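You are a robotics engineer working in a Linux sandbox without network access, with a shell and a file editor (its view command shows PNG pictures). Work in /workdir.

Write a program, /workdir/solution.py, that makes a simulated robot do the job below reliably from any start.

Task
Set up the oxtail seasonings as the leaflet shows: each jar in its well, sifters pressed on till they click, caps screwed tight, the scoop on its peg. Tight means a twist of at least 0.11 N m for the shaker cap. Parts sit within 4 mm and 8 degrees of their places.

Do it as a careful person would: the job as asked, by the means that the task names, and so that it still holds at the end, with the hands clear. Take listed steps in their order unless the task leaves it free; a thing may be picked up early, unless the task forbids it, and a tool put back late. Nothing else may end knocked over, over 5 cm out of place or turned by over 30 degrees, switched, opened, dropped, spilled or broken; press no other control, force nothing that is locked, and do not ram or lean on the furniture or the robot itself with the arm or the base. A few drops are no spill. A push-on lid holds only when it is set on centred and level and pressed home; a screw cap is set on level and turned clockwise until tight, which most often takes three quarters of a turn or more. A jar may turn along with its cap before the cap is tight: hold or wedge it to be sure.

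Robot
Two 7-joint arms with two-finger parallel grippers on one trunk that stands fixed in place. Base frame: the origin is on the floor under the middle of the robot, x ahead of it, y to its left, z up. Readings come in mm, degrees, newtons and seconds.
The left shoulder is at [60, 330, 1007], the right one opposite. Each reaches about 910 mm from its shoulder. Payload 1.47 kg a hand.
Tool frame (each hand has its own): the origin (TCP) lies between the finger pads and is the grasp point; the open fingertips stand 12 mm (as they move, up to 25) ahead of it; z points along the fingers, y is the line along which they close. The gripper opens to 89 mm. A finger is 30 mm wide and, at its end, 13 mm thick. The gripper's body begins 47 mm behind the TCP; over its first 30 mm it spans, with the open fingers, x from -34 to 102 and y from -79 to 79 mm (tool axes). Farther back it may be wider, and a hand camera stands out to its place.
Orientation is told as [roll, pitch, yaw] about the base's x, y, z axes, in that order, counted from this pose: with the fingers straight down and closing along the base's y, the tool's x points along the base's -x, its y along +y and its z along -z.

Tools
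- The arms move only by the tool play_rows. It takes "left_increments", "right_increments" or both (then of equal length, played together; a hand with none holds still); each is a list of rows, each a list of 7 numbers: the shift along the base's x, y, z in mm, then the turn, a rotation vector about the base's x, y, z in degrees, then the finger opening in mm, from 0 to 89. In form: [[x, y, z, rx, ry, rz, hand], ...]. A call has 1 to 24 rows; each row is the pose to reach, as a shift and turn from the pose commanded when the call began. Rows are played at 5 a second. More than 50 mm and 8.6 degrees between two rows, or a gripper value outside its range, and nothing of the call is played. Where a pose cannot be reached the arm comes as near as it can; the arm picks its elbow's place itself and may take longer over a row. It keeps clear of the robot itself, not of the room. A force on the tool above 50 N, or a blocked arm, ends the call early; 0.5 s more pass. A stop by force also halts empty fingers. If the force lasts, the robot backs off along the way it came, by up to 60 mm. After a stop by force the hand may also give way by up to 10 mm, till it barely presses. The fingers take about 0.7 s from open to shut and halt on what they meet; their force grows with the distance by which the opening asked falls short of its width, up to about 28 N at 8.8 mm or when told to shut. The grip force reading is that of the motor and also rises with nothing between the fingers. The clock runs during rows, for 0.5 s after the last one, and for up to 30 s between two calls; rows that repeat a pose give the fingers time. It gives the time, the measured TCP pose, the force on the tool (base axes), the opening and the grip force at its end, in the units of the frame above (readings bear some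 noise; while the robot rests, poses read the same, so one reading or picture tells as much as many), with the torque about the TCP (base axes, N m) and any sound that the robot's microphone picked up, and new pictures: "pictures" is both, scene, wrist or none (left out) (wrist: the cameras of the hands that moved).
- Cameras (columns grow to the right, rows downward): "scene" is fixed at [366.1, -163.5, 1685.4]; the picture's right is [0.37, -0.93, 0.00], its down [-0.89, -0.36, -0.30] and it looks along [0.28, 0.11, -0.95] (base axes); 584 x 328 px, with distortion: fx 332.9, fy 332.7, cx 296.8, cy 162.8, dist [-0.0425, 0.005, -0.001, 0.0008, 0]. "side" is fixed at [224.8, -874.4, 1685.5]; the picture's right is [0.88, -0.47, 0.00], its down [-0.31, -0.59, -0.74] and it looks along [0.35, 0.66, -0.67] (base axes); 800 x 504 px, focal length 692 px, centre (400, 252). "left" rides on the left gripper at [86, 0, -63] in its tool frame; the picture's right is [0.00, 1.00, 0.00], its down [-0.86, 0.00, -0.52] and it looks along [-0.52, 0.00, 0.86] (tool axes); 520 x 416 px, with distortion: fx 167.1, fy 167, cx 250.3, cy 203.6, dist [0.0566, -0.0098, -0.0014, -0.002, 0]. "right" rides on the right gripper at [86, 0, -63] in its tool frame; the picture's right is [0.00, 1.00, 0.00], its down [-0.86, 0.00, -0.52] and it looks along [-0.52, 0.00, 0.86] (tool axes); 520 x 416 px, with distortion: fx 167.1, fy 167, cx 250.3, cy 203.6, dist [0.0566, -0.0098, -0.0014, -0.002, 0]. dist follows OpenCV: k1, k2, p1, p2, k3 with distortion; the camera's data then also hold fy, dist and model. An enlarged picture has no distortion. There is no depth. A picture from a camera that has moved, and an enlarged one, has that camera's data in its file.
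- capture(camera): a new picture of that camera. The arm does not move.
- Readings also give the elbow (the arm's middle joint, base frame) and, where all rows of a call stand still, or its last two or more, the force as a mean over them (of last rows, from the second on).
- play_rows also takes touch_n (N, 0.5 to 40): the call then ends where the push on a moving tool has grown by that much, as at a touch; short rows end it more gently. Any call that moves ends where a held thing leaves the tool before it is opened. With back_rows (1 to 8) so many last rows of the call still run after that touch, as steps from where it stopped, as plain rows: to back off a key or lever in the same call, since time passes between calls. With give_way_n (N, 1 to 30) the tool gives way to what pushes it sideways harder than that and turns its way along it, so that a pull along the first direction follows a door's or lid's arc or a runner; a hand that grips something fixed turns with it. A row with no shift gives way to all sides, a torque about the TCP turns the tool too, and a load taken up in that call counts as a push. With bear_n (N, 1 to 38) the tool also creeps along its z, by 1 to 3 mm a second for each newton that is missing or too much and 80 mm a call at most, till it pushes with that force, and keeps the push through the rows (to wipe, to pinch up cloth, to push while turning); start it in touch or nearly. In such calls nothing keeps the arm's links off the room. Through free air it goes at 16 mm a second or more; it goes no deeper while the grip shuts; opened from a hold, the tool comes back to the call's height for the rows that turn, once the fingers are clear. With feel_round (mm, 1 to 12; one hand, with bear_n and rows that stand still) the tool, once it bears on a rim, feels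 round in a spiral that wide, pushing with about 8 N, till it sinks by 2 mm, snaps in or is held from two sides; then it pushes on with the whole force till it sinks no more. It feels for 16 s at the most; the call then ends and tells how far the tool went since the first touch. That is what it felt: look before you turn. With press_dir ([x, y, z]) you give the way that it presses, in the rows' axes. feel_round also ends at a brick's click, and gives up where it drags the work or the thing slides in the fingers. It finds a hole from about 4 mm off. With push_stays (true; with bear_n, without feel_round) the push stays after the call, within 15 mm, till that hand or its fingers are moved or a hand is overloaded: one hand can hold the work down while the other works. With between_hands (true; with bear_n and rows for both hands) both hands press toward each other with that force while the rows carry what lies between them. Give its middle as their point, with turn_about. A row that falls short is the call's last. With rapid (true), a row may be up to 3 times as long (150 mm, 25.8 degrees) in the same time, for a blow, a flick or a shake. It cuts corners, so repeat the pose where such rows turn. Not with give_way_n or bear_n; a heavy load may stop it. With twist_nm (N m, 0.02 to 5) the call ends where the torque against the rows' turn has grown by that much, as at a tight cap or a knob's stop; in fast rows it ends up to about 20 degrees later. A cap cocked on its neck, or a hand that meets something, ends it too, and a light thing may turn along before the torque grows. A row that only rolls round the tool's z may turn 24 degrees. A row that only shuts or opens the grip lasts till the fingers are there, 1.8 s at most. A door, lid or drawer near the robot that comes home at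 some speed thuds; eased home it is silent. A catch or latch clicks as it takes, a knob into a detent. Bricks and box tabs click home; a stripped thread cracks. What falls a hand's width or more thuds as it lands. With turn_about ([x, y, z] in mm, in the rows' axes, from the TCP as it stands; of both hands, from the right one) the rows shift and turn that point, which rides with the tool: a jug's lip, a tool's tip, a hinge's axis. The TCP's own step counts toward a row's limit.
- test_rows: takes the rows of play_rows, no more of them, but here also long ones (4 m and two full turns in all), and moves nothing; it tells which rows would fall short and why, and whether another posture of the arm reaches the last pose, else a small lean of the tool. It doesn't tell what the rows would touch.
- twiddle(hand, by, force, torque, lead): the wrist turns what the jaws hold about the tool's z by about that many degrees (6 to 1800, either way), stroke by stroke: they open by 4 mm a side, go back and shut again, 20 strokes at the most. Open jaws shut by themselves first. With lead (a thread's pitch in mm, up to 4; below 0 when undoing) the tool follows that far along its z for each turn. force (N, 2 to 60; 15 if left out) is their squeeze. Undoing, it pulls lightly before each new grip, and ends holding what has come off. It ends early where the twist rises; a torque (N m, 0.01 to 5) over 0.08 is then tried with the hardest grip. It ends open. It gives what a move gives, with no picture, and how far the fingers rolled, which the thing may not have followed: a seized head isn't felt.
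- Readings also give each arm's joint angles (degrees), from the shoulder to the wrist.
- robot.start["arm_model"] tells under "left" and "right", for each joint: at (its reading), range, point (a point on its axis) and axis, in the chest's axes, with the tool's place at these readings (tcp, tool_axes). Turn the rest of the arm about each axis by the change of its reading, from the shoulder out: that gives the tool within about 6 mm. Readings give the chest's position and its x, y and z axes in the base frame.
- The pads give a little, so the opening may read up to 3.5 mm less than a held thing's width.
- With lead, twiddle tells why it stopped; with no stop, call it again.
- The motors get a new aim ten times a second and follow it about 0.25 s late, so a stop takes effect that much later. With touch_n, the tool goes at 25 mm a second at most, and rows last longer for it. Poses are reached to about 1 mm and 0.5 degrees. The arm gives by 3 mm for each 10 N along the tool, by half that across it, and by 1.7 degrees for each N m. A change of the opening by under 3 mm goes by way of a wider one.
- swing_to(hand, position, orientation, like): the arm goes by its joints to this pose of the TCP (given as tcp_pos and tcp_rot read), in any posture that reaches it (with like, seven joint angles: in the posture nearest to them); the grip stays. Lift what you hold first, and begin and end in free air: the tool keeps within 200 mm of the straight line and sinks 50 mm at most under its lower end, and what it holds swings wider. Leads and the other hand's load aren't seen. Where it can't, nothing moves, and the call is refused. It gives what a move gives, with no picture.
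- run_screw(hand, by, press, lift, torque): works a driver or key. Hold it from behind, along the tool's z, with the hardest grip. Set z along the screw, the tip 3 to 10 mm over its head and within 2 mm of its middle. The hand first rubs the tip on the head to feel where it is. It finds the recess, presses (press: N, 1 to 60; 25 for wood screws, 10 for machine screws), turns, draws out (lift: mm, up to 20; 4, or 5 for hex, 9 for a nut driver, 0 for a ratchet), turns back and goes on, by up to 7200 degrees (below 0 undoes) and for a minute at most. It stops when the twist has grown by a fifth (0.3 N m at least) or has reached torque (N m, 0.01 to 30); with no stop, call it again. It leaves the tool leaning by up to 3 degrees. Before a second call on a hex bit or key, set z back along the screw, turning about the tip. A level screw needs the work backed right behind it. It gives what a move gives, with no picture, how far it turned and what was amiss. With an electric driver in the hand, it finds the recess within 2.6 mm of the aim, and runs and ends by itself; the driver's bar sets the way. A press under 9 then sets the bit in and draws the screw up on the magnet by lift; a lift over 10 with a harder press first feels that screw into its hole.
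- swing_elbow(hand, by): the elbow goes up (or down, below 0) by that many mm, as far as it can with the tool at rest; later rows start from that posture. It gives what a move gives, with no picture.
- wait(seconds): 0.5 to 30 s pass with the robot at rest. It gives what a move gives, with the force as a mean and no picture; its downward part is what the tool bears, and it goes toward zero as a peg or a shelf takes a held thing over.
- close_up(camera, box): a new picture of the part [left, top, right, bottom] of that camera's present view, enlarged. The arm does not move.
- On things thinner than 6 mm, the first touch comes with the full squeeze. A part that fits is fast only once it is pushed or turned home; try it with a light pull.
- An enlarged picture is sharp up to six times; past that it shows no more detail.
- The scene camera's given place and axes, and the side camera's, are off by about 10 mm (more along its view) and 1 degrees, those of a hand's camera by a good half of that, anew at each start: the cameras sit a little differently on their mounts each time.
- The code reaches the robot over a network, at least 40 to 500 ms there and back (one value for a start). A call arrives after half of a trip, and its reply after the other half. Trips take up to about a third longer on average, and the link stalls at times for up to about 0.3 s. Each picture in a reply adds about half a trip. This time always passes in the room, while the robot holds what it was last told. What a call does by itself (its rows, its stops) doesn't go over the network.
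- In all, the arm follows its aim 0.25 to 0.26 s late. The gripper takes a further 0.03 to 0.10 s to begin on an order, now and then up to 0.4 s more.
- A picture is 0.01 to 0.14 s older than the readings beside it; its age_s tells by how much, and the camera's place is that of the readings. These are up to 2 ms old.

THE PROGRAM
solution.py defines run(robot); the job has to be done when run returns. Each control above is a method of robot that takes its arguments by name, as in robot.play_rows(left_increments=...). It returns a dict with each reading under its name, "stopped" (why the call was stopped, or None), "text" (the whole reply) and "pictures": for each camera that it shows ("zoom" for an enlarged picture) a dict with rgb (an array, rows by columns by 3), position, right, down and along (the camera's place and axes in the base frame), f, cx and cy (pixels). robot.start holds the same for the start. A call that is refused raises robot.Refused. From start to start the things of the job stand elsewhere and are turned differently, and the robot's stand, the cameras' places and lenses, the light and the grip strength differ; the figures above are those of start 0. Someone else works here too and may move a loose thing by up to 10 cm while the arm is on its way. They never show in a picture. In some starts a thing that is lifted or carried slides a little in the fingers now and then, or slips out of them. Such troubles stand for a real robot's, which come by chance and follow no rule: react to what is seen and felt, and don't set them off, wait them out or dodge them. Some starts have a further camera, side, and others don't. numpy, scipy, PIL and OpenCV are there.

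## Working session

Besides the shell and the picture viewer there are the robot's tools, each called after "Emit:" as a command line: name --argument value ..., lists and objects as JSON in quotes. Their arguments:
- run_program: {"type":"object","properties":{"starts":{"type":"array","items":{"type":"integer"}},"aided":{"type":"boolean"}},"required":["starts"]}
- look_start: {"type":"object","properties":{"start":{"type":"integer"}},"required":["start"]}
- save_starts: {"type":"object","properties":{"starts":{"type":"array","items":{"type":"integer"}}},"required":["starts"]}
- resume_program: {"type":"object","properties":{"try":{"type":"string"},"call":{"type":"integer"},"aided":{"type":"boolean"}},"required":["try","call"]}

Start 0 reads:
time: 0.0
left_tcp_pos: [514.4, 83.3, 1061.4]
left_tcp_rot: [0.0, 0.0, 0.1]
left_force: [0.2, 1.0, 0.0]
left_torque: [-0.01, -0.02, 0.01]
left_width: 88.7
left_grasp_force: 0.0
left_joint angles: [6.4, 8.2, 24.2, 92.4, -3.4, 80.2, -149.0]
left_elbow: [145.4, 299.1, 1289.6]
right_tcp_pos: [395.7, -239.9, 1060.0]
right_tcp_rot: [0.0, 0.0, 0.0]
right_force: [-0.6, 0.2, 0.2]
right_torque: [0.01, 0.0, -0.01]
right_width: 89.0
right_grasp_force: 0.0
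right_joint angles: [75.4, -39.7, -43.3, 124.8, -26.0, 86.7, -138.9]
right_elbow: [51.1, -490.1, 1254.5]
chest position: [0.0, -0.0, 1007.2]
chest axes: [[1.0, 0.0004, 0.0], [-0.0004, 1.0, 0.0], [0.0, 0.0, 1.0]]
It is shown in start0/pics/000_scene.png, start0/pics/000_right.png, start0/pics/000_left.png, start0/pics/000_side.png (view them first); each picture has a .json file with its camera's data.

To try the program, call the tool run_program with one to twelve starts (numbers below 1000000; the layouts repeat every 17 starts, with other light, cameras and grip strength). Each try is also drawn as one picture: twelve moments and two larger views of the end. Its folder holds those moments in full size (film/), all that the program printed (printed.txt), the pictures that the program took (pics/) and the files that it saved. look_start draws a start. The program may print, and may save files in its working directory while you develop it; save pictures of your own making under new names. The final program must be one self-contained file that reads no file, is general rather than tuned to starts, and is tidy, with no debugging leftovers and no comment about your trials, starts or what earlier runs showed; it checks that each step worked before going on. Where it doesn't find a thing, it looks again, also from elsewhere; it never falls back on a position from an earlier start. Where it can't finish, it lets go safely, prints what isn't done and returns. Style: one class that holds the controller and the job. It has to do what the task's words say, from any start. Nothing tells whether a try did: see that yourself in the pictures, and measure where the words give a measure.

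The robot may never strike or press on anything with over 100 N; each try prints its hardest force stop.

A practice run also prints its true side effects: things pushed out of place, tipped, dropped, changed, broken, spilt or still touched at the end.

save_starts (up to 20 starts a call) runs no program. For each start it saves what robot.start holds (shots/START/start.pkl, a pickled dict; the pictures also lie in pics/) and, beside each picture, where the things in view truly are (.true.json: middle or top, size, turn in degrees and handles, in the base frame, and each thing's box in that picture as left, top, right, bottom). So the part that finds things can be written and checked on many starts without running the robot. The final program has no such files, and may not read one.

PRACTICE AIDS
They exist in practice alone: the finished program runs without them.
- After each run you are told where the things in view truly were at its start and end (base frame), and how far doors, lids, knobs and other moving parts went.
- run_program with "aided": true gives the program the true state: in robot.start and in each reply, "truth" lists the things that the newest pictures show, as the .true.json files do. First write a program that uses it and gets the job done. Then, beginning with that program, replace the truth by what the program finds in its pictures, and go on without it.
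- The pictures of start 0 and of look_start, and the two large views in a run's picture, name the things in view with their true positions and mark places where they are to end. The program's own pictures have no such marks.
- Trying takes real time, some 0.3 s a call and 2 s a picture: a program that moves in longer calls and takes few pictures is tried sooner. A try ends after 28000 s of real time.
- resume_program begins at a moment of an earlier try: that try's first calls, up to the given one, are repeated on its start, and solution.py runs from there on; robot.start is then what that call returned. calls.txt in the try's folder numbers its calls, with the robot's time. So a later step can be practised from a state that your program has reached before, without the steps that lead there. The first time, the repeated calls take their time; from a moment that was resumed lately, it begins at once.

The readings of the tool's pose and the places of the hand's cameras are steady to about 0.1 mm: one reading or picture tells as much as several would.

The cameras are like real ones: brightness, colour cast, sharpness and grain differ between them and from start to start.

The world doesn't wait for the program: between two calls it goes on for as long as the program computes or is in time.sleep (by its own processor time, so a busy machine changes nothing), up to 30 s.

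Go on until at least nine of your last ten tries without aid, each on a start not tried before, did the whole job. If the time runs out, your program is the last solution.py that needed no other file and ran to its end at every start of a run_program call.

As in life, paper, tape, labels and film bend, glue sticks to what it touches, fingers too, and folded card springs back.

```bash
cd /workdir; ls -laR . | head -60; cat start0/pics/*.json; nproc; free -g; python3 -c "import cv2, scipy, numpy; print(cv2.__version__, scipy.__version__, numpy.__version__)"
```

```text
.:
total 16
drwxr-xr-x  4 agent agent 4096 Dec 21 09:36 .
drwxr-xr-x 22 root  root  4096 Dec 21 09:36 ..
drwxr-xr-x  2 agent agent 4096 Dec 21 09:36 pics
drwxr-xr-x  3 agent agent 4096 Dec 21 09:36 start0

./pics:
total 8
drwxr-xr-x 2 agent agent 4096 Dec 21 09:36 .
drwxr-xr-x 4 agent agent 4096 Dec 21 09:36 ..

./start0:
total 12
drwxr-xr-x 3 agent agent 4096 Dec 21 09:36 .
drwxr-xr-x 4 agent agent 4096 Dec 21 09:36 ..
drwxr-xr-x 2 agent agent 4096 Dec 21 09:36 pics

./start0/pics:
total 1420
drwxr-xr-x 2 agent agent   4096 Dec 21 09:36 .
drwxr-xr-x 3 agent agent   4096 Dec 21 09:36 ..
-rw-r--r-- 1 agent agent    272 Jan  1  1970 000_left.json
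-rw-r--r-- 1 agent agent 277362 Jan  1  1970 000_left.png
-rw-r--r-- 1 agent agent    275 Jan  1  1970 000_right.json
-rw-r--r-- 1 agent agent 285159 Jan  1  1970 000_right.png
-rw-r--r-- 1 agent agent    273 Jan  1  1970 000_scene.json
-rw-r--r-- 1 agent agent 302757 Jan  1  1970 000_scene.png
-rw-r--r-- 1 agent agent    193 Jan  1  1970 000_side.json
-rw-r--r-- 1 agent agent 559415 Jan  1  1970 000_side.png
{"position": [427.2, 83.3, 1124.2], "right": [-0.0024, 1.0, -0.0011], "down": [0.8557, 0.0026, 0.5175], "along": [0.5175, 0.0003, -0.8557], "f": 167.1, "cx": 250.3, "cy": 203.6, "fy": 167.0, "dist": [0.0566, -0.0098, -0.0014, -0.002, 0], "model": "radial", "age_s": 0.036}{"position": [309.8, -239.8, 1123.1], "right": [-0.0019, 1.0, -0.0015], "down": [0.8556, 0.0024, 0.5176], "along": [0.5177, -0.0003, -0.8556], "f": 167.1, "cx": 250.3, "cy": 203.6, "fy": 167.0, "dist": [0.0566, -0.0098, -0.0014, -0.002, 0], "model": "radial", "age_s": 0.021}{"position": [366.1, -163.5, 1685.4], "right": [0.3737, -0.9275, 0.0], "down": [-0.8855, -0.3568, -0.2975], "along": [0.2759, 0.1112, -0.9547], "f": 332.9, "cx": 296.8, "cy": 162.8, "fy": 332.7, "dist": [-0.0425, 0.005, -0.001, 0.0008, 0], "model": "radial", "age_s": 0.04}{"position": [224.8, -874.4, 1685.5], "right": [0.884, -0.4674, 0.0], "down": [-0.3136, -0.593, -0.7416], "along": [0.3466, 0.6556, -0.6708], "f": 692.4, "cx": 400.0, "cy": 252.0, "age_s": 0.1}2
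               total        used        free      shared  buff/cache   available
Mem:               3           0           3           0           0           3
Swap:              0           0           0
4.12.0 1.16.1 2.3.5
```

View /workdir/start0/pics/000_scene.png

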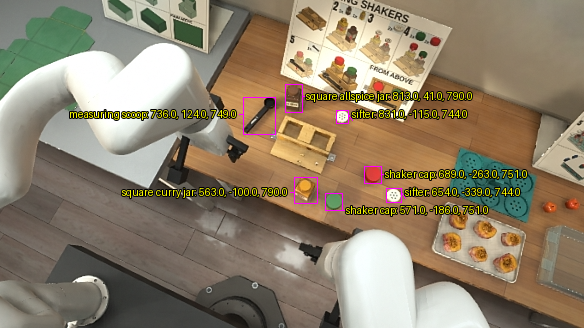

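View /workdir/start0/pics/000_right.png

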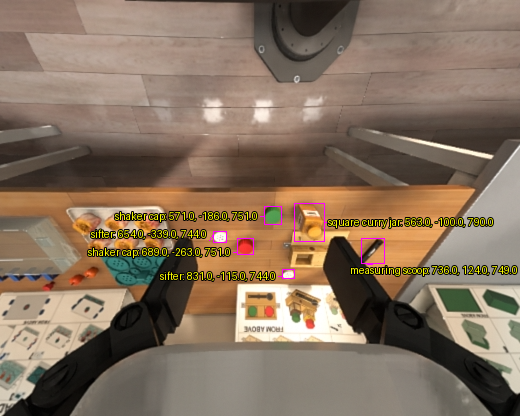

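View /workdir/start0/pics/000_left.png

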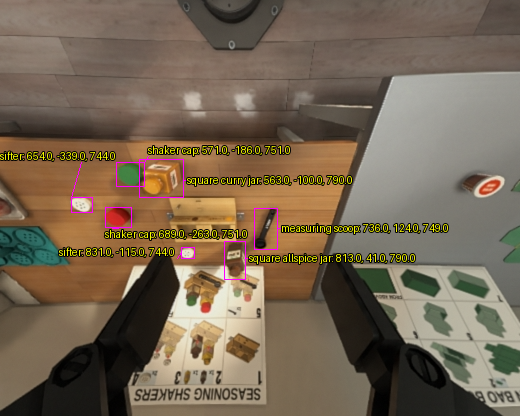

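View /workdir/start0/pics/000_side.png

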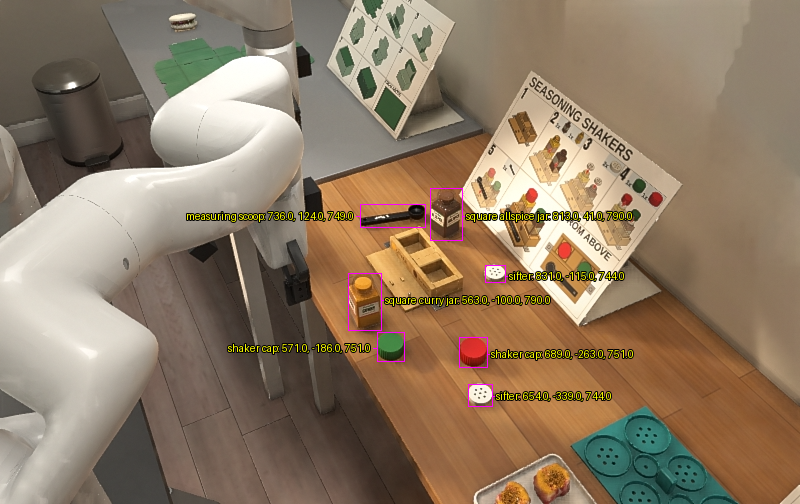

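Emit:
save_starts --starts '[0,1,2,3,4,5,6,7,8,9,10,11,12,13,14,15,16]'

```text
shots/0: start.pkl, pics/000_scene.true.json, pics/000_right.true.json, pics/000_left.true.json, pics/000_side.true.json
shots/1: start.pkl, pics/000_scene.true.json, pics/000_right.true.json, pics/000_left.true.json, pics/000_side.true.json
shots/2: start.pkl, pics/000_scene.true.json, pics/000_right.true.json, pics/000_left.true.json, pics/000_side.true.json
shots/3: start.pkl, pics/000_scene.true.json, pics/000_right.true.json, pics/000_left.true.json, pics/000_side.true.json
shots/4: start.pkl, pics/000_scene.true.json, pics/000_right.true.json, pics/000_left.true.json, pics/000_side.true.json
shots/5: start.pkl, pics/000_scene.true.json, pics/000_right.true.json, pics/000_left.true.json, pics/000_side.true.json
shots/6: start.pkl, pics/000_scene.true.json, pics/000_right.true.json, pics/000_left.true.json, pics/000_side.true.json
shots/7: start.pkl, pics/000_scene.true.json, pics/000_right.true.json, pics/000_left.true.json, pics/000_side.true.json
shots/8: start.pkl, pics/000_scene.true.json, pics/000_right.true.json, pics/000_left.true.json, pics/000_side.true.json
shots/9: start.pkl, pics/000_scene.true.json, pics/000_right.true.json, pics/000_left.true.json, pics/000_side.true.json
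shots/10: start.pkl, pics/000_scene.true.json, pics/000_right.true.json, pics/000_left.true.json, pics/000_side.true.json
shots/11: start.pkl, pics/000_scene.true.json, pics/000_right.true.json, pics/000_left.true.json, pics/000_side.true.json
shots/12: start.pkl, pics/000_scene.true.json, pics/000_right.true.json, pics/000_left.true.json, pics/000_side.true.json
shots/13: start.pkl, pics/000_scene.true.json, pics/000_right.true.json, pics/000_left.true.json, pics/000_side.true.json
shots/14: start.pkl, pics/000_scene.true.json, pics/000_right.true.json, pics/000_left.true.json, pics/000_side.true.json
shots/15: start.pkl, pics/000_scene.true.json, pics/000_right.true.json, pics/000_left.true.json, pics/000_side.true.json
shots/16: start.pkl, pics/000_scene.true.json, pics/000_right.true.json, pics/000_left.true.json, pics/000_side.true.json
```

```bash
cd /workdir; ls -R shots | head -40; cat shots/0/pics/*scene.true.json; python3 -c "
import pickle
d=pickle.load(open('shots/0/start.pkl','rb'))
for k,v in d.items():
    if k=='pictures':
        for c,p in v.items(): print(c,{a:(b.shape if a=='rgb' else b) for a,b in p.items()})
    else: print(k,v)
"
```

```text
shots:
0
1
10
11
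12
13
14
15
16
2
3
4
5
6
7
8
9

shots/0:
pics
start.pkl

shots/0/pics:
000_left.json
000_left.png
000_left.true.json
000_right.json
000_right.png
000_right.true.json
000_scene.json
000_scene.png
000_scene.true.json
000_side.json
000_side.png
000_side.true.json

shots/1:
pics
start.pkl
{"time_s": 0.0, "things": [{"name": "square curry jar", "centre": [563.0, -100.0, 790.0], "size": [46.0, 46.0, 101.0], "yaw": 85.0, "tilt": 0, "foot_top_z": [740.0, 841.0], "box": [294, 177, 317, 203]}, {"name": "square allspice jar", "centre": [813.0, 41.0, 790.0], "size": [46.0, 46.0, 101.0], "yaw": 12.0, "tilt": 0, "foot_top_z": [740.0, 841.0], "box": [285, 84, 302, 112]}, {"name": "measuring scoop", "centre": [736.0, 124.0, 749.0], "size": [138.0, 36.0, 18.0], "yaw": 165.0, "tilt": 0, "foot_top_z": [740.0, 758.0], "box": [243, 97, 275, 134]}, {"name": "sifter", "centre": [831.0, -115.0, 744.0], "size": [38.0, 38.0, 9.0], "yaw": -103.0, "tilt": 0, "foot_top_z": [740.0, 749.0], "box": [336, 110, 348, 123]}, {"name": "shaker cap", "centre": [689.0, -263.0, 751.0], "size": [46.0, 46.0, 23.0], "yaw": -156.0, "tilt": 0, "foot_top_z": [740.0, 763.0], "box": [364, 166, 381, 183]}, {"name": "sifter", "centre": [654.0, -339.0, 744.0], "size": [38.0, 38.0, 9.0], "yaw": 106.0, "tilt": 0, "foot_top_z": [740.0, 749.0], "box": [386, 188, 401, 202]}, {"name": "shaker cap", "centre": [571.0, -186.0, 751.0], "size": [46.0, 46.0, 23.0], "yaw": 116.0, "tilt": 0, "foot_top_z": [740.0, 763.0], "box": [325, 193, 342, 210]}]}stopped None
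text time: 0.0
left_tcp_pos: [514.4, 83.3, 1061.4]
left_tcp_rot: [0.0, 0.0, 0.1]
left_force: [0.2, 1.0, 0.0]
left_torque: [-0.01, -0.02, 0.01]
left_width: 88.7
left_grasp_force: 0.0
left_joint angles: [6.4, 8.2, 24.2, 92.4, -3.4, 80.2, -149.0]
left_elbow: [145.4, 299.1, 1289.6]
right_tcp_pos: [395.7, -239.9, 1060.0]
right_tcp_rot: [0.0, 0.0, 0.0]
right_force: [-0.6, 0.2, 0.2]
right_torque: [0.01, 0.0, -0.01]
right_width: 89.0
right_grasp_force: 0.0
right_joint angles: [75.4, -39.7, -43.3, 124.8, -26.0, 86.7, -138.9]
right_elbow: [51.1, -490.1, 1254.5]
chest position: [0.0, -0.0, 1007.2]
chest axes: [[1.0, 0.0004, 0.0], [-0.0004, 1.0, 0.0], [0.0, 0.0, 1.0]]
time 0.0
left_tcp_pos [514.4, 83.3, 1061.4]
left_tcp_rot [0.0, 0.0, 0.1]
left_force [0.2, 1.0, 0.0]
left_torque [-0.01, -0.02, 0.01]
left_width 88.7
left_grasp_force 0.0
left_joint angles [6.4, 8.2, 24.2, 92.4, -3.4, 80.2, -149.0]
left_elbow [145.4, 299.1, 1289.6]
right_tcp_pos [395.7, -239.9, 1060.0]
right_tcp_rot [0.0, 0.0, 0.0]
right_force [-0.6, 0.2, 0.2]
right_torque [0.01, 0.0, -0.01]
right_width 89.0
right_grasp_force 0.0
right_joint angles [75.4, -39.7, -43.3, 124.8, -26.0, 86.7, -138.9]
right_elbow [51.1, -490.1, 1254.5]
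chest position [0.0, -0.0, 1007.2]
chest axes [[1.0, 0.0004, 0.0], [-0.0004, 1.0, 0.0], [0.0, 0.0, 1.0]]
scene {'position': array([ 366.1, -163.5, 1685.4]), 'right': array([ 0.3737, -0.9275,  0.    ]), 'down': array([-0.8855, -0.3568, -0.2975]), 'along': array([ 0.2759,  0.1112, -0.9547]), 'f': 332.9, 'cx': 296.8, 'cy': 162.8, 'fy': 332.7, 'dist': array([-0.0425,  0.005 , -0.001 ,  0.0008,  0.    ]), 'model': 'radial', 'age_s': 0.04, 'rgb': (328, 584, 3)}
right {'position': array([ 309.8, -239.8, 1123.1]), 'right': array([-0.0019,  1.    , -0.0015]), 'down': array([0.8556, 0.0024, 0.5176]), 'along': array([ 5.177e-01, -3.000e-04, -8.556e-01]), 'f': 167.1, 'cx': 250.3, 'cy': 203.6, 'fy': 167.0, 'dist': array([ 0.0566, -0.0098, -0.0014, -0.002 ,  0.    ]), 'model': 'radial', 'age_s': 0.021, 'rgb': (416, 520, 3)}
left {'position': array([ 427.2,   83.3, 1124.2]), 'right': array([-0.0024,  1.    , -0.0011]), 'down': array([0.8557, 0.0026, 0.5175]), 'along': array([ 5.175e-01,  3.000e-04, -8.557e-01]), 'f': 167.1, 'cx': 250.3, 'cy': 203.6, 'fy': 167.0, 'dist': array([ 0.0566, -0.0098, -0.0014, -0.002 ,  0.    ]), 'model': 'radial', 'age_s': 0.036, 'rgb': (416, 520, 3)}
side {'position': array([ 224.8, -874.4, 1685.5]), 'right': array([ 0.884 , -0.4674,  0.    ]), 'down': array([-0.3136, -0.593 , -0.7416]), 'along': array([ 0.3466,  0.6556, -0.6708]), 'f': 692.4, 'cx': 400.0, 'cy': 252.0, 'age_s': 0.1, 'rgb': (504, 800, 3)}
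arm_model {'left': {'at': [6.41, 8.16, 24.17, 92.38, -3.39, 80.19, -149.03], 'range': [[-175.0, 175.0], [-116.0, 118.0], [-175.0, 175.0], [-3.0, 181.0], [-175.0, 175.0], [-95.0, 178.0], [-175.0, 175.0]], 'point': [[60.0, 330.0, 0.0], [60.0, 330.0, 0.0], [101.3, 325.4, 290.0], [146.0, 298.7, 283.2], [449.2, 122.3, 301.1], [449.2, 122.3, 301.1], [514.4, 83.2, 204.1]], 'axis': [[0.0, 0.0, -1.0], [0.1116, 0.9938, 0.0], [-0.1411, 0.0158, -0.9899], [0.5047, 0.8614, -0.0581], [-0.8451, 0.5067, 0.1704], [0.5142, 0.8577, 0.0001], [0.0, -0.0001, 1.0]], 'slides': [False, False, False, False, False, False, False], 'tcp': [514.4, 83.3, 54.3], 'tool_axes': [[-1.0, -0.0005, 0.0], [-0.0005, 1.0, 0.0001], [0.0, 0.0001, -1.0]]}, 'right': {'at': [75.37, -39.66, -43.26, 124.81, -26.02, 86.67, -138.95], 'range': [[-175.0, 175.0], [-116.0, 118.0], [-175.0, 175.0], [-3.0, 181.0], [-175.0, 175.0], [-95.0, 178.0], [-175.0, 175.0]], 'point': [[60.0, -330.0, 0.0], [60.0, -330.0, 0.0], [12.8, -511.0, 225.5], [55.0, -491.6, 250.0], [338.1, -289.9, 299.7], [338.1, -289.9, 299.7], [395.5, -240.0, 202.7]], 'axis': [[0.0, 0.0, 1.0], [-0.9676, 0.2526, 0.0], [-0.1613, -0.6176, 0.7698], [-0.5714, 0.6944, 0.4374], [0.7527, 0.6558, -0.0578], [-0.6569, 0.754, -0.0006], [0.0006, -0.0003, -1.0]], 'slides': [False, False, False, False, False, False, False], 'tcp': [395.6, -240.1, 52.9], 'tool_axes': [[-1.0, -0.0002, -0.0006], [-0.0002, 1.0, -0.0003], [0.0006, -0.0003, -1.0]]}}
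```

```bash
cd /workdir; mkdir -p dev tmp; cat > dev/mont.py <<'E'
import pickle, numpy as np, cv2, json, glob
for s in range(17):
    d=pickle.load(open(f'shots/{s}/start.pkl','rb'))
    print(s, list(d['pictures']), d['left_tcp_pos'], d['left_tcp_rot'], d['right_tcp_pos'], d['right_tcp_rot'], d['chest position'])
    P=d['pictures']
    print('   scene',P['scene']['position'],P['scene']['along'],P['scene']['f'],P['scene']['rgb'].shape, 'left f',P['left']['f'],P['left']['rgb'].shape, P['left'].get('dist'))
    if 'side' in P: print('   side',P['side']['position'],P['side']['along'],P['side']['f'])
    seen={}
    for f in glob.glob(f'shots/{s}/pics/*.true.json'):
        for t in json.load(open(f))['things']:
            seen[(t['name'],tuple(t['centre']))]=t
    for k in sorted(seen):
        t=seen[k]; print('      ',t['name'],t['centre'],t['size'],t['yaw'],t['tilt'],t['foot_top_z'], {a:b for a,b in t.items() if a not in('name','centre','size','yaw','tilt','foot_top_z','box')})
E
python3 dev/mont.py
```

```text
0 ['scene', 'right', 'left', 'side'] [514.4, 83.3, 1061.4] [0.0, 0.0, 0.1] [395.7, -239.9, 1060.0] [0.0, 0.0, 0.0] [0.0, -0.0, 1007.2]
   scene [ 366.1 -163.5 1685.4] [ 0.2759  0.1112 -0.9547] 332.9 (328, 584, 3) left f 167.1 (416, 520, 3) [ 0.0566 -0.0098 -0.0014 -0.002   0.    ]
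   side [ 224.8 -874.4 1685.5] [ 0.3466  0.6556 -0.6708] 692.4
       measuring scoop [736.0, 124.0, 749.0] [138.0, 36.0, 18.0] 165.0 0 [740.0, 758.0] {}
       shaker cap [571.0, -186.0, 751.0] [46.0, 46.0, 23.0] 116.0 0 [740.0, 763.0] {}
       shaker cap [689.0, -263.0, 751.0] [46.0, 46.0, 23.0] -156.0 0 [740.0, 763.0] {}
       sifter [654.0, -339.0, 744.0] [38.0, 38.0, 9.0] 106.0 0 [740.0, 749.0] {}
       sifter [831.0, -115.0, 744.0] [38.0, 38.0, 9.0] -103.0 0 [740.0, 749.0] {}
       square allspice jar [813.0, 41.0, 790.0] [46.0, 46.0, 101.0] 12.0 0 [740.0, 841.0] {}
       square curry jar [563.0, -100.0, 790.0] [46.0, 46.0, 101.0] 85.0 0 [740.0, 841.0] {}
1 ['scene', 'right', 'left', 'side'] [457.7, 195.3, 1067.0] [0.0, 0.0, 0.0] [440.7, -140.7, 1018.6] [0.0, 0.0, 0.0] [-0.1, -0.2, 1006.9]
   scene [ 431.8  -33.6 1697.9] [ 0.2332  0.1159 -0.9655] 337.5 (328, 584, 3) left f 167.1 (416, 520, 3) [ 0.0566 -0.0098 -0.0014 -0.002   0.    ]
   side [ 546.6  665.7 1444.6] [ 0.0948 -0.7141 -0.6936] 692.4
       large curried oxtail piece [586.0, -424.0, 761.0] [47.0, 56.0, 35.0] 131.0 0 [744.0, 779.0] {}
       large curried oxtail piece [654.0, -425.0, 761.0] [47.0, 56.0, 35.0] -70.0 0 [744.0, 779.0] {}
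       measuring scoop [802.0, -16.0, 749.0] [138.0, 36.0, 18.0] -65.0 0 [740.0, 758.0] {}
       shaker cap [612.0, -79.0, 751.0] [46.0, 46.0, 23.0] -174.0 0 [740.0, 763.0] {}
       shaker cap [699.0, 227.0, 751.0] [46.0, 46.0, 23.0] -120.0 0 [740.0, 763.0] {}
       sifter [553.0, -155.0, 744.0] [38.0, 38.0, 9.0] -39.0 0 [740.0, 749.0] {}
       sifter [565.0, 166.0, 744.0] [38.0, 38.0, 9.0] -21.0 0 [740.0, 749.0] {}
       square allspice jar [606.0, 275.0, 790.0] [46.0, 46.0, 101.0] 136.0 0 [740.0, 841.0] {}
       square curry jar [575.0, 53.0, 790.0] [46.0, 46.0, 101.0] 82.0 0 [740.0, 841.0] {}
2 ['scene', 'right', 'left', 'side'] [445.5, 673.3, 1038.2] [0.0, 0.0, 0.0] [434.6, -159.7, 1065.2] [0.0, -0.1, 0.0] [0.1, -0.2, 1007.0]
   scene [ 489.6   58.2 1899. ] [ 0.1077 -0.0381 -0.9935] 421.0 (328, 584, 3) left f 167.1 (416, 520, 3) [ 0.0566 -0.0098 -0.0014 -0.002   0.    ]
   side [ -302.4 -1587.5  1980.5] [ 0.4681  0.7175 -0.5159] 692.4
       large curried oxtail piece [586.0, -424.0, 761.0] [47.0, 56.0, 35.0] 131.0 0 [744.0, 779.0] {}
       measuring scoop [570.0, 51.0, 749.0] [138.0, 36.0, 18.0] -86.0 0 [740.0, 758.0] {}
       pepper sauce pot [595.0, 690.0, 756.0] [50.0, 50.0, 33.0] -90.0 0 [740.0, 773.0] {}
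       shaker cap [571.0, -115.0, 751.0] [46.0, 46.0, 23.0] 92.0 0 [740.0, 763.0] {}
       shaker cap [697.0, -313.0, 751.0] [46.0, 46.0, 23.0] 64.0 0 [740.0, 763.0] {}
       sifter [605.0, -255.0, 744.0] [38.0, 38.0, 9.0] -84.0 0 [740.0, 749.0] {}
       sifter [859.0, -173.0, 744.0] [38.0, 38.0, 9.0] -180.0 0 [740.0, 749.0] {}
       square allspice jar [728.0, 268.0, 790.0] [46.0, 46.0, 101.0] -13.0 0 [740.0, 841.0] {}
       square curry jar [638.0, 242.0, 790.0] [46.0, 46.0, 101.0] -121.0 0 [740.0, 841.0] {}
3 ['scene', 'right', 'left', 'side'] [417.0, 201.1, 1085.3] [0.0, -0.1, 0.1] [453.4, -93.0, 1011.6] [0.0, 0.0, 0.0] [0.1, -0.1, 1006.8]
   scene [ 363.4  -65.9 1755.7] [ 0.2517  0.2418 -0.9371] 353.5 (328, 584, 3) left f 167.1 (416, 520, 3) [ 0.0566 -0.0098 -0.0014 -0.002   0.    ]
   side [ 298.3  783.4 1903.6] [ 0.2516 -0.5212 -0.8155] 692.4
       butcher tray [620.0, -400.0, 747.0] [235.0, 150.0, 14.0] -90.0 0 [740.0, 754.0] {}
       large curried oxtail piece [586.0, -324.0, 761.0] [47.0, 56.0, 35.0] 131.0 0 [744.0, 779.0] {}
       large curried oxtail piece [654.0, -400.0, 761.0] [47.0, 56.0, 35.0] -3.0 0 [744.0, 779.0] {}
       large curried oxtail piece [654.0, -325.0, 761.0] [47.0, 56.0, 35.0] -70.0 0 [744.0, 779.0] {}
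       measuring scoop [657.0, -22.0, 749.0] [138.0, 36.0, 18.0] 128.0 0 [740.0, 758.0] {}
       shaker cap [551.0, -10.0, 751.0] [46.0, 46.0, 23.0] 32.0 0 [740.0, 763.0] {}
       shaker cap [798.0, -22.0, 751.0] [46.0, 46.0, 23.0] 99.0 0 [740.0, 763.0] {}
       sifter [610.0, -216.0, 744.0] [38.0, 38.0, 9.0] -56.0 0 [740.0, 749.0] {}
       sifter [740.0, -150.0, 744.0] [38.0, 38.0, 9.0] 142.0 0 [740.0, 749.0] {}
       small curried oxtail piece [583.0, -398.0, 761.0] [39.0, 43.0, 35.0] -70.0 0 [744.0, 779.0] {}
       square allspice jar [687.0, 418.0, 790.0] [46.0, 46.0, 101.0] 152.0 0 [740.0, 841.0] {}
       square curry jar [552.0, 228.0, 790.0] [46.0, 46.0, 101.0] 135.0 0 [740.0, 841.0] {}
4 ['scene', 'right', 'left', 'side'] [414.1, 206.2, 1072.3] [0.0, 0.0, 0.0] [423.0, -187.8, 1055.9] [0.0, -0.1, 0.0] [-0.0, -0.1, 1006.9]
   scene [ 401.4  106.6 1715.6] [ 0.2349  0.004  -0.972 ] 354.5 (328, 584, 3) left f 167.1 (416, 520, 3) [ 0.0566 -0.0098 -0.0014 -0.002   0.    ]
   side [ 480.9  824.5 1316.3] [ 0.1686 -0.812  -0.5588] 621.9
       large curried oxtail piece [586.0, -374.0, 761.0] [47.0, 56.0, 35.0] 131.0 0 [744.0, 779.0] {}
       large curried oxtail piece [654.0, -375.0, 761.0] [47.0, 56.0, 35.0] -70.0 0 [744.0, 779.0] {}
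       measuring scoop [716.0, 354.0, 749.0] [138.0, 36.0, 18.0] 79.0 0 [740.0, 758.0] {}
       shaker cap [653.0, -139.0, 751.0] [46.0, 46.0, 23.0] 179.0 0 [740.0, 763.0] {}
       shaker cap [718.0, -124.0, 751.0] [46.0, 46.0, 23.0] 89.0 0 [740.0, 763.0] {}
       sifter [622.0, -30.0, 744.0] [38.0, 38.0, 9.0] 30.0 0 [740.0, 749.0] {}
       sifter [717.0, -39.0, 744.0] [38.0, 38.0, 9.0] 171.0 0 [740.0, 749.0] {}
       small curried oxtail piece [583.0, -448.0, 761.0] [39.0, 43.0, 35.0] -70.0 0 [744.0, 779.0] {}
       square allspice jar [613.0, 331.0, 790.0] [46.0, 46.0, 101.0] -137.0 0 [740.0, 841.0] {}
       square curry jar [575.0, 50.0, 790.0] [46.0, 46.0, 101.0] -106.0 0 [740.0, 841.0] {}
5 ['scene', 'right', 'left', 'side'] [352.1, 171.6, 1098.1] [0.0, 0.0, 0.0] [431.7, -167.2, 1076.0] [0.0, -0.1, 0.0] [0.2, -0.0, 1007.0]
   scene [ 433.9 -202.6 1650.1] [ 0.2214  0.3473 -0.9113] 416.0 (328, 584, 3) left f 167.1 (416, 520, 3) [ 0.0566 -0.0098 -0.0014 -0.002   0.    ]
   side [ 372.4  663.  1377.9] [ 0.2968 -0.734  -0.6108] 692.4
       large curried oxtail piece [586.0, -374.0, 761.0] [47.0, 56.0, 35.0] 131.0 0 [744.0, 779.0] {}
       large curried oxtail piece [654.0, -375.0, 761.0] [47.0, 56.0, 35.0] -70.0 0 [744.0, 779.0] {}
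       measuring scoop [710.0, -76.0, 749.0] [138.0, 36.0, 18.0] 93.0 0 [740.0, 758.0] {}
       shaker cap [560.0, 141.0, 751.0] [46.0, 46.0, 23.0] -161.0 0 [740.0, 763.0] {}
       shaker cap [607.0, -147.0, 751.0] [46.0, 46.0, 23.0] 150.0 0 [740.0, 763.0] {}
       sifter [752.0, 237.0, 744.0] [38.0, 38.0, 9.0] 104.0 0 [740.0, 749.0] {}
       sifter [831.0, -59.0, 744.0] [38.0, 38.0, 9.0] -4.0 0 [740.0, 749.0] {}
       small curried oxtail piece [583.0, -448.0, 761.0] [39.0, 43.0, 35.0] -70.0 0 [744.0, 779.0] {}
       square allspice jar [826.0, 186.0, 790.0] [46.0, 46.0, 101.0] 25.0 0 [740.0, 841.0] {}
       square curry jar [578.0, 267.0, 790.0] [46.0, 46.0, 101.0] 60.0 0 [740.0, 841.0] {}
6 ['scene', 'right', 'left', 'side'] [383.0, 81.7, 1083.8] [0.0, 0.0, 0.0] [395.4, -240.4, 1061.8] [0.0, 0.0, 0.0] [-0.1, -0.0, 1007.0]
   scene [ 462.9 -106.8 1741.9] [ 0.1971  0.0601 -0.9785] 337.1 (328, 584, 3) left f 167.1 (416, 520, 3) [ 0.0566 -0.0098 -0.0014 -0.002   0.    ]
   side [ 337.9  609.3 1352.8] [ 0.3414 -0.7497 -0.567 ] 656.3
       large curried oxtail piece [586.0, -474.0, 761.0] [47.0, 56.0, 35.0] 131.0 0 [744.0, 779.0] {}
       measuring scoop [563.0, -21.0, 749.0] [138.0, 36.0, 18.0] -71.0 0 [740.0, 758.0] {}
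       shaker cap [717.0, -221.0, 751.0] [46.0, 46.0, 23.0] 17.0 0 [740.0, 763.0] {}
       shaker cap [729.0, -322.0, 751.0] [46.0, 46.0, 23.0] -120.0 0 [740.0, 763.0] {}
       sifter [557.0, -194.0, 744.0] [38.0, 38.0, 9.0] 80.0 0 [740.0, 749.0] {}
       sifter [838.0, -49.0, 744.0] [38.0, 38.0, 9.0] 9.0 0 [740.0, 749.0] {}
       square allspice jar [695.0, 183.0, 790.0] [46.0, 46.0, 101.0] 84.0 0 [740.0, 841.0] {}
       square curry jar [581.0, 219.0, 790.0] [46.0, 46.0, 101.0] 47.0 0 [740.0, 841.0] {}
7 ['scene', 'right', 'left', 'side'] [442.6, 135.0, 1005.1] [0.0, 0.0, 0.0] [321.9, -633.0, 1034.8] [0.0, 0.0, 0.0] [0.1, -0.0, 1006.9]
   scene [ 432.9 -237.4 1860.5] [ 0.1541  0.2059 -0.9664] 426.3 (328, 584, 3) left f 167.1 (416, 520, 3) [ 0.0566 -0.0098 -0.0014 -0.002   0.    ]
   side [ 128.  -827.7 1969.9] [ 0.3145  0.5385 -0.7818] 692.4
       butcher tray [620.0, -600.0, 747.0] [235.0, 150.0, 14.0] -90.0 0 [740.0, 754.0] {}
       large curried oxtail piece [587.0, -675.0, 761.0] [47.0, 56.0, 35.0] 64.0 0 [744.0, 779.0] {}
       large curried oxtail piece [587.0, -524.0, 761.0] [47.0, 56.0, 35.0] 131.0 0 [744.0, 779.0] {}
       large curried oxtail piece [654.0, -600.0, 761.0] [47.0, 56.0, 35.0] -3.0 0 [744.0, 779.0] {}
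       large curried oxtail piece [654.0, -525.0, 761.0] [47.0, 56.0, 35.0] -70.0 0 [744.0, 779.0] {}
       measuring scoop [825.0, -59.0, 749.0] [138.0, 36.0, 18.0] -76.0 0 [740.0, 758.0] {}
       shaker cap [627.0, -218.0, 751.0] [46.0, 46.0, 23.0] 83.0 0 [740.0, 763.0] {}
       shaker cap [733.0, -213.0, 751.0] [46.0, 46.0, 23.0] 173.0 0 [740.0, 763.0] {}
       sifter [584.0, 5.0, 744.0] [38.0, 38.0, 9.0] 84.0 0 [740.0, 749.0] {}
       sifter [680.0, -396.0, 744.0] [38.0, 38.0, 9.0] -34.0 0 [740.0, 749.0] {}
       small curried oxtail piece [583.0, -598.0, 761.0] [39.0, 43.0, 35.0] -70.0 0 [744.0, 779.0] {}
       small curried oxtail piece [654.0, -676.0, 761.0] [39.0, 43.0, 35.0] -3.0 0 [744.0, 779.0] {}
       square allspice jar [738.0, 171.0, 790.0] [46.0, 46.0, 101.0] -103.0 0 [740.0, 841.0] {}
       square curry jar [563.0, 152.0, 790.0] [46.0, 46.0, 101.0] -49.0 0 [740.0, 841.0] {}
8 ['scene', 'right', 'left', 'side'] [329.2, 626.1, 1085.0] [0.0, 0.0, 0.0] [440.9, -140.8, 1064.6] [0.0, 0.0, 0.0] [0.0, 0.1, 1006.9]
   scene [ 312.   239.9 2190.9] [ 0.2318 -0.1341 -0.9635] 426.3 (328, 584, 3) left f 167.1 (416, 520, 3) [ 0.0566 -0.0098 -0.0014 -0.002   0.    ]
   side [ 478.5 -379.3 1648.1] [ 0.2075  0.5201 -0.8285] 584.0
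       large curried oxtail piece [586.0, -374.0, 761.0] [47.0, 56.0, 35.0] 131.0 0 [744.0, 779.0] {}
       large curried oxtail piece [654.0, -375.0, 761.0] [47.0, 56.0, 35.0] -70.0 0 [744.0, 779.0] {}
       measuring scoop [813.0, 11.0, 749.0] [138.0, 36.0, 18.0] 75.0 0 [740.0, 758.0] {}
       pepper sauce pot [595.0, 740.0, 756.0] [50.0, 50.0, 33.0] -90.0 0 [740.0, 773.0] {}
       shaker cap [559.0, -60.0, 751.0] [46.0, 46.0, 23.0] -91.0 0 [740.0, 763.0] {}
       shaker cap [580.0, -150.0, 751.0] [46.0, 46.0, 23.0] -56.0 0 [740.0, 763.0] {}
       sifter [571.0, 65.0, 744.0] [38.0, 38.0, 9.0] -161.0 0 [740.0, 749.0] {}
       sifter [721.0, -61.0, 744.0] [38.0, 38.0, 9.0] 70.0 0 [740.0, 749.0] {}
       square allspice jar [719.0, 270.0, 790.0] [46.0, 46.0, 101.0] -15.0 0 [740.0, 841.0] {}
       square curry jar [714.0, 369.0, 790.0] [46.0, 46.0, 101.0] 4.0 0 [740.0, 841.0] {}
9 ['scene', 'right', 'left', 'side'] [439.3, 145.9, 1037.7] [0.0, 0.0, 0.0] [418.5, -197.9, 1026.3] [0.0, 0.0, 0.0] [-0.1, -0.1, 1007.0]
   scene [ 426.8  146.  1730.9] [ 0.2598 -0.2103 -0.9425] 356.7 (328, 584, 3) left f 167.1 (416, 520, 3) [ 0.0566 -0.0098 -0.0014 -0.002   0.    ]
   side [ 494.3 -622.6 1507.6] [ 0.1796  0.6607 -0.7288] 569.3
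       measuring scoop [730.0, 235.0, 749.0] [138.0, 36.0, 18.0] -158.0 0 [740.0, 758.0] {}
       shaker cap [590.0, -122.0, 751.0] [46.0, 46.0, 23.0] 31.0 0 [740.0, 763.0] {}
       shaker cap [731.0, -220.0, 751.0] [46.0, 46.0, 23.0] -86.0 0 [740.0, 763.0] {}
       sifter [570.0, -285.0, 744.0] [38.0, 38.0, 9.0] -152.0 0 [740.0, 749.0] {}
       sifter [721.0, -299.0, 744.0] [38.0, 38.0, 9.0] -33.0 0 [740.0, 749.0] {}
       square allspice jar [598.0, 113.0, 790.0] [46.0, 46.0, 101.0] 1.0 0 [740.0, 841.0] {}
       square curry jar [731.0, 109.0, 790.0] [46.0, 46.0, 101.0] 32.0 0 [740.0, 841.0] {}
10 ['scene', 'right', 'left', 'side'] [394.0, 242.5, 1054.2] [0.0, -0.1, 0.0] [451.3, -103.4, 1045.9] [0.0, 0.0, 0.0] [0.0, 0.2, 1007.0]
   scene [ 470.9    7.2 1739.5] [ 0.1387  0.0179 -0.9902] 334.5 (328, 584, 3) left f 167.1 (416, 520, 3) [ 0.0566 -0.0098 -0.0014 -0.002   0.    ]
   side [ 288.8  724.9 1810.9] [ 0.2676 -0.5589 -0.7849] 692.4
       large curried oxtail piece [586.0, -425.0, 761.0] [47.0, 56.0, 35.0] 131.0 0 [744.0, 779.0] {}
       measuring scoop [677.0, 277.0, 749.0] [138.0, 36.0, 18.0] 98.0 0 [740.0, 758.0] {}
       shaker cap [555.0, -49.0, 751.0] [46.0, 46.0, 23.0] -159.0 0 [740.0, 763.0] {}
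       shaker cap [624.0, -184.0, 751.0] [46.0, 46.0, 23.0] -175.0 0 [740.0, 763.0] {}
       sifter [562.0, 138.0, 744.0] [38.0, 38.0, 9.0] 30.0 0 [740.0, 749.0] {}
       sifter [672.0, -286.0, 744.0] [38.0, 38.0, 9.0] 25.0 0 [740.0, 749.0] {}
       square allspice jar [828.0, 283.0, 790.0] [46.0, 46.0, 101.0] 168.0 0 [740.0, 841.0] {}
       square curry jar [764.0, 205.0, 790.0] [46.0, 46.0, 101.0] 66.0 0 [740.0, 841.0] {}
11 ['scene', 'right', 'left', 'side'] [387.9, 252.2, 1098.0] [0.0, 0.0, 0.0] [383.6, -565.8, 1076.7] [0.0, 0.0, 0.0] [0.0, -0.3, 1007.0]
   scene [ 399.1 -200.8 1862.7] [ 0.2248  0.2789 -0.9336] 426.3 (328, 584, 3) left f 167.1 (416, 520, 3) [ 0.0566 -0.0098 -0.0014 -0.002   0.    ]
   side [ 134.2 -784.4 1949.9] [ 0.3448  0.5891 -0.7308] 692.4
       butcher tray [620.0, -500.0, 747.0] [235.0, 150.0, 14.0] -90.0 0 [740.0, 754.0] {}
       large curried oxtail piece [586.0, -575.0, 761.0] [47.0, 56.0, 35.0] 64.0 0 [744.0, 779.0] {}
       large curried oxtail piece [586.0, -425.0, 761.0] [47.0, 56.0, 35.0] 131.0 0 [744.0, 779.0] {}
       large curried oxtail piece [654.0, -500.0, 761.0] [47.0, 56.0, 35.0] -3.0 0 [744.0, 779.0] {}
       large curried oxtail piece [654.0, -425.0, 761.0] [47.0, 56.0, 35.0] -70.0 0 [744.0, 779.0] {}
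       measuring scoop [596.0, -67.0, 749.0] [138.0, 36.0, 18.0] -22.0 0 [740.0, 758.0] {}
       shaker cap [631.0, 220.0, 751.0] [46.0, 46.0, 23.0] -77.0 0 [740.0, 763.0] {}
       shaker cap [744.0, -114.0, 751.0] [46.0, 46.0, 23.0] -66.0 0 [740.0, 763.0] {}
       sifter [654.0, -227.0, 744.0] [38.0, 38.0, 9.0] 57.0 0 [740.0, 749.0] {}
       sifter [818.0, -169.0, 744.0] [38.0, 38.0, 9.0] 58.0 0 [740.0, 749.0] {}
       small curried oxtail piece [582.0, -499.0, 761.0] [39.0, 43.0, 35.0] -70.0 0 [744.0, 779.0] {}
       small curried oxtail piece [654.0, -576.0, 761.0] [39.0, 43.0, 35.0] -3.0 0 [744.0, 779.0] {}
       square allspice jar [555.0, 43.0, 790.0] [46.0, 46.0, 101.0] -177.0 0 [740.0, 841.0] {}
       square curry jar [726.0, 312.0, 790.0] [46.0, 46.0, 101.0] 46.0 0 [740.0, 841.0] {}
12 ['scene', 'right', 'left', 'side'] [431.3, 167.7, 1016.7] [0.0, 0.0, 0.0] [568.1, -329.5, 1024.2] [0.0, -0.1, 0.0] [-0.1, 0.2, 1007.1]
   scene [ 379.1   10.3 1741. ] [ 0.2577 -0.0418 -0.9653] 423.4 (328, 584, 3) left f 167.1 (416, 520, 3) [ 0.0566 -0.0098 -0.0014 -0.002   0.    ]
   side [ 836.7  476.5 1516.5] [-0.281  -0.5564 -0.782 ] 529.5
       butcher tray [620.0, -600.0, 747.0] [235.0, 150.0, 14.0] -90.0 0 [740.0, 754.0] {}
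       large curried oxtail piece [586.0, -675.0, 761.0] [47.0, 56.0, 35.0] 64.0 0 [744.0, 779.0] {}
       large curried oxtail piece [586.0, -525.0, 761.0] [47.0, 56.0, 35.0] 131.0 0 [744.0, 779.0] {}
       large curried oxtail piece [654.0, -600.0, 761.0] [47.0, 56.0, 35.0] -3.0 0 [744.0, 779.0] {}
       large curried oxtail piece [654.0, -525.0, 761.0] [47.0, 56.0, 35.0] -70.0 0 [744.0, 779.0] {}
       measuring scoop [665.0, 186.0, 749.0] [138.0, 36.0, 18.0] 22.0 0 [740.0, 758.0] {}
       shaker cap [607.0, -151.0, 751.0] [46.0, 46.0, 23.0] -139.0 0 [740.0, 763.0] {}
       shaker cap [620.0, -226.0, 751.0] [46.0, 46.0, 23.0] 6.0 0 [740.0, 763.0] {}
       sifter [606.0, -303.0, 744.0] [38.0, 38.0, 9.0] -80.0 0 [740.0, 749.0] {}
       sifter [660.0, -384.0, 744.0] [38.0, 38.0, 9.0] -148.0 0 [740.0, 749.0] {}
       small curried oxtail piece [582.0, -599.0, 761.0] [39.0, 43.0, 35.0] -70.0 0 [744.0, 779.0] {}
       small curried oxtail piece [654.0, -676.0, 761.0] [39.0, 43.0, 35.0] -3.0 0 [744.0, 779.0] {}
       square allspice jar [542.0, 18.0, 790.0] [46.0, 46.0, 101.0] -15.0 0 [740.0, 841.0] {}
       square curry jar [625.0, 83.0, 790.0] [46.0, 46.0, 101.0] 75.0 0 [740.0, 841.0] {}
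13 ['scene', 'right', 'left', 'side'] [569.8, 227.0, 990.1] [0.0, -0.1, 0.1] [420.8, -193.4, 1059.6] [0.0, -0.1, 0.0] [-0.0, -0.1, 1007.0]
   scene [ 396.7  -63.8 1697.2] [ 0.2451  0.0514 -0.9681] 363.6 (328, 584, 3) left f 167.1 (416, 520, 3) [ 0.0566 -0.0098 -0.0014 -0.002   0.    ]
   side [ 792.6 -503.4 1478.8] [-0.2733  0.5793 -0.7679] 617.2
       large curried oxtail piece [586.0, -424.0, 761.0] [47.0, 56.0, 35.0] 131.0 0 [744.0, 779.0] {}
       large curried oxtail piece [654.0, -425.0, 761.0] [47.0, 56.0, 35.0] -70.0 0 [744.0, 779.0] {}
       leaflet [942.0, 119.0, 873.0] [420.0, 193.0, 265.0] -85.0 0 [740.0, 1005.0] {}
       measuring scoop [758.0, 170.0, 749.0] [138.0, 36.0, 18.0] 109.0 0 [740.0, 758.0] {}
       shaker cap [621.0, -234.0, 751.0] [46.0, 46.0, 23.0] -84.0 0 [740.0, 763.0] {}
       shaker cap [687.0, -188.0, 751.0] [46.0, 46.0, 23.0] -86.0 0 [740.0, 763.0] {}
       sifter [604.0, -116.0, 744.0] [38.0, 38.0, 9.0] -23.0 0 [740.0, 749.0] {}
       sifter [762.0, -133.0, 744.0] [38.0, 38.0, 9.0] 137.0 0 [740.0, 749.0] {}
       square allspice jar [735.0, 298.0, 790.0] [46.0, 46.0, 101.0] 27.0 0 [740.0, 841.0] {}
       square curry jar [561.0, 114.0, 790.0] [46.0, 46.0, 101.0] -103.0 0 [740.0, 841.0] {}
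14 ['scene', 'right', 'left', 'side'] [426.4, 179.9, 1076.7] [0.0, 0.0, 0.0] [432.3, -165.4, 997.8] [0.0, 0.0, 0.0] [0.1, 0.0, 1007.1]
   scene [ 364.7  -86.9 1728.6] [ 0.312   0.1309 -0.941 ] 379.9 (328, 584, 3) left f 167.1 (416, 520, 3) [ 0.0566 -0.0098 -0.0014 -0.002   0.    ]
   side [ 404.5  759.6 1337.7] [ 0.239  -0.8207 -0.519 ] 692.4
       large curried oxtail piece [586.0, -424.0, 761.0] [47.0, 56.0, 35.0] 131.0 0 [744.0, 779.0] {}
       large curried oxtail piece [654.0, -425.0, 761.0] [47.0, 56.0, 35.0] -70.0 0 [744.0, 779.0] {}
       measuring scoop [712.0, 238.0, 749.0] [138.0, 36.0, 18.0] -171.0 0 [740.0, 758.0] {}
       shaker cap [642.0, -114.0, 751.0] [46.0, 46.0, 23.0] 32.0 0 [740.0, 763.0] {}
       shaker cap [771.0, -247.0, 751.0] [46.0, 46.0, 23.0] 107.0 0 [740.0, 763.0] {}
       sifter [569.0, 60.0, 744.0] [38.0, 38.0, 9.0] 45.0 0 [740.0, 749.0] {}
       sifter [829.0, -2.0, 744.0] [38.0, 38.0, 9.0] -7.0 0 [740.0, 749.0] {}
       small curried oxtail piece [583.0, -498.0, 761.0] [39.0, 43.0, 35.0] -70.0 0 [744.0, 779.0] {}
       square allspice jar [816.0, 335.0, 790.0] [46.0, 46.0, 101.0] -133.0 0 [740.0, 841.0] {}
       square curry jar [555.0, 190.0, 790.0] [46.0, 46.0, 101.0] -158.0 0 [740.0, 841.0] {}
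15 ['scene', 'right', 'left', 'side'] [424.7, 183.9, 1034.4] [0.0, 0.0, 0.0] [460.8, -230.9, 1009.5] [0.0, 0.0, 0.0] [0.1, 0.1, 1006.9]
   scene [ 483.2   31.8 1749.3] [ 0.1444  0.0084 -0.9895] 330.5 (328, 584, 3) left f 167.1 (416, 520, 3) [ 0.0566 -0.0098 -0.0014 -0.002   0.    ]
   side [ 306.9  615.1 1409.2] [ 0.3779 -0.6962 -0.6102] 692.4
       butcher tray [620.0, -500.0, 747.0] [235.0, 150.0, 14.0] -90.0 0 [740.0, 754.0] {}
       large curried oxtail piece [586.0, -424.0, 761.0] [47.0, 56.0, 35.0] 131.0 0 [744.0, 779.0] {}
       large curried oxtail piece [587.0, -575.0, 761.0] [47.0, 56.0, 35.0] 64.0 0 [744.0, 779.0] {}
       large curried oxtail piece [654.0, -500.0, 761.0] [47.0, 56.0, 35.0] -3.0 0 [744.0, 779.0] {}
       large curried oxtail piece [654.0, -425.0, 761.0] [47.0, 56.0, 35.0] -70.0 0 [744.0, 779.0] {}
       measuring scoop [790.0, 231.0, 749.0] [138.0, 36.0, 18.0] 32.0 0 [740.0, 758.0] {}
       shaker cap [565.0, -114.0, 751.0] [46.0, 46.0, 23.0] 23.0 0 [740.0, 763.0] {}
       shaker cap [679.0, -246.0, 751.0] [46.0, 46.0, 23.0] 169.0 0 [740.0, 763.0] {}
       sifter [706.0, -94.0, 744.0] [38.0, 38.0, 9.0] 178.0 0 [740.0, 749.0] {}
       sifter [757.0, -187.0, 744.0] [38.0, 38.0, 9.0] 22.0 0 [740.0, 749.0] {}
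       small curried oxtail piece [583.0, -498.0, 761.0] [39.0, 43.0, 35.0] -70.0 0 [744.0, 779.0] {}
       square allspice jar [632.0, 255.0, 790.0] [46.0, 46.0, 101.0] 66.0 0 [740.0, 841.0] {}
       square curry jar [573.0, 59.0, 790.0] [46.0, 46.0, 101.0] 162.0 0 [740.0, 841.0] {}
16 ['scene', 'right', 'left', 'side'] [420.4, 193.5, 1025.0] [0.0, 0.0, 0.0] [527.7, -247.6, 995.1] [0.0, -0.1, 0.0] [-0.2, -0.1, 1007.0]
   scene [ 254.8   66.8 2014. ] [ 0.309  -0.0713 -0.9484] 426.3 (328, 584, 3) left f 167.1 (416, 520, 3) [ 0.0566 -0.0098 -0.0014 -0.002   0.    ]
   side [ 577.1  584.6 1452.7] [ 0.1085 -0.7113 -0.6945] 617.1
       butcher tray [620.0, -600.0, 747.0] [235.0, 150.0, 14.0] -90.0 0 [740.0, 754.0] {}
       large curried oxtail piece [587.0, -524.0, 761.0] [47.0, 56.0, 35.0] 131.0 0 [744.0, 779.0] {}
       large curried oxtail piece [654.0, -600.0, 761.0] [47.0, 56.0, 35.0] -3.0 0 [744.0, 779.0] {}
       large curried oxtail piece [654.0, -525.0, 761.0] [47.0, 56.0, 35.0] -70.0 0 [744.0, 779.0] {}
       measuring scoop [600.0, 112.0, 749.0] [138.0, 36.0, 18.0] -130.0 0 [740.0, 758.0] {}
       shaker cap [571.0, -135.0, 751.0] [46.0, 46.0, 23.0] -114.0 0 [740.0, 763.0] {}
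       shaker cap [683.0, -270.0, 751.0] [46.0, 46.0, 23.0] -173.0 0 [740.0, 763.0] {}
       sifter [559.0, -223.0, 744.0] [38.0, 38.0, 9.0] -125.0 0 [740.0, 749.0] {}
       sifter [790.0, -194.0, 744.0] [38.0, 38.0, 9.0] -144.0 0 [740.0, 749.0] {}
       small curried oxtail piece [583.0, -598.0, 761.0] [39.0, 43.0, 35.0] -70.0 0 [744.0, 779.0] {}
       square allspice jar [779.0, 141.0, 790.0] [46.0, 46.0, 101.0] -66.0 0 [740.0, 841.0] {}
       square curry jar [707.0, 247.0, 790.0] [46.0, 46.0, 101.0] 66.0 0 [740.0, 841.0] {}
```

```bash
cd /workdir; cat > dev/mont2.py <<'E'
import pickle, numpy as np, cv2
ims=[]
for s in range(17):
    d=pickle.load(open(f'shots/{s}/start.pkl','rb'))
    im=d['pictures']['scene']['rgb'][:,:,::-1].copy()
    cv2.putText(im,str(s),(5,25),0,1,(0,255,255),2)
    ims.append(im)
ims.append(np.zeros_like(im))
cv2.imwrite('tmp/m0.png',np.vstack([np.hstack(ims[i:i+3]) for i in (0,3,6)]))
cv2.imwrite('tmp/m1.png',np.vstack([np.hstack(ims[i:i+3]) for i in (9,12,15)]))
E
python3 dev/mont2.py
```

```text
(no output)
```

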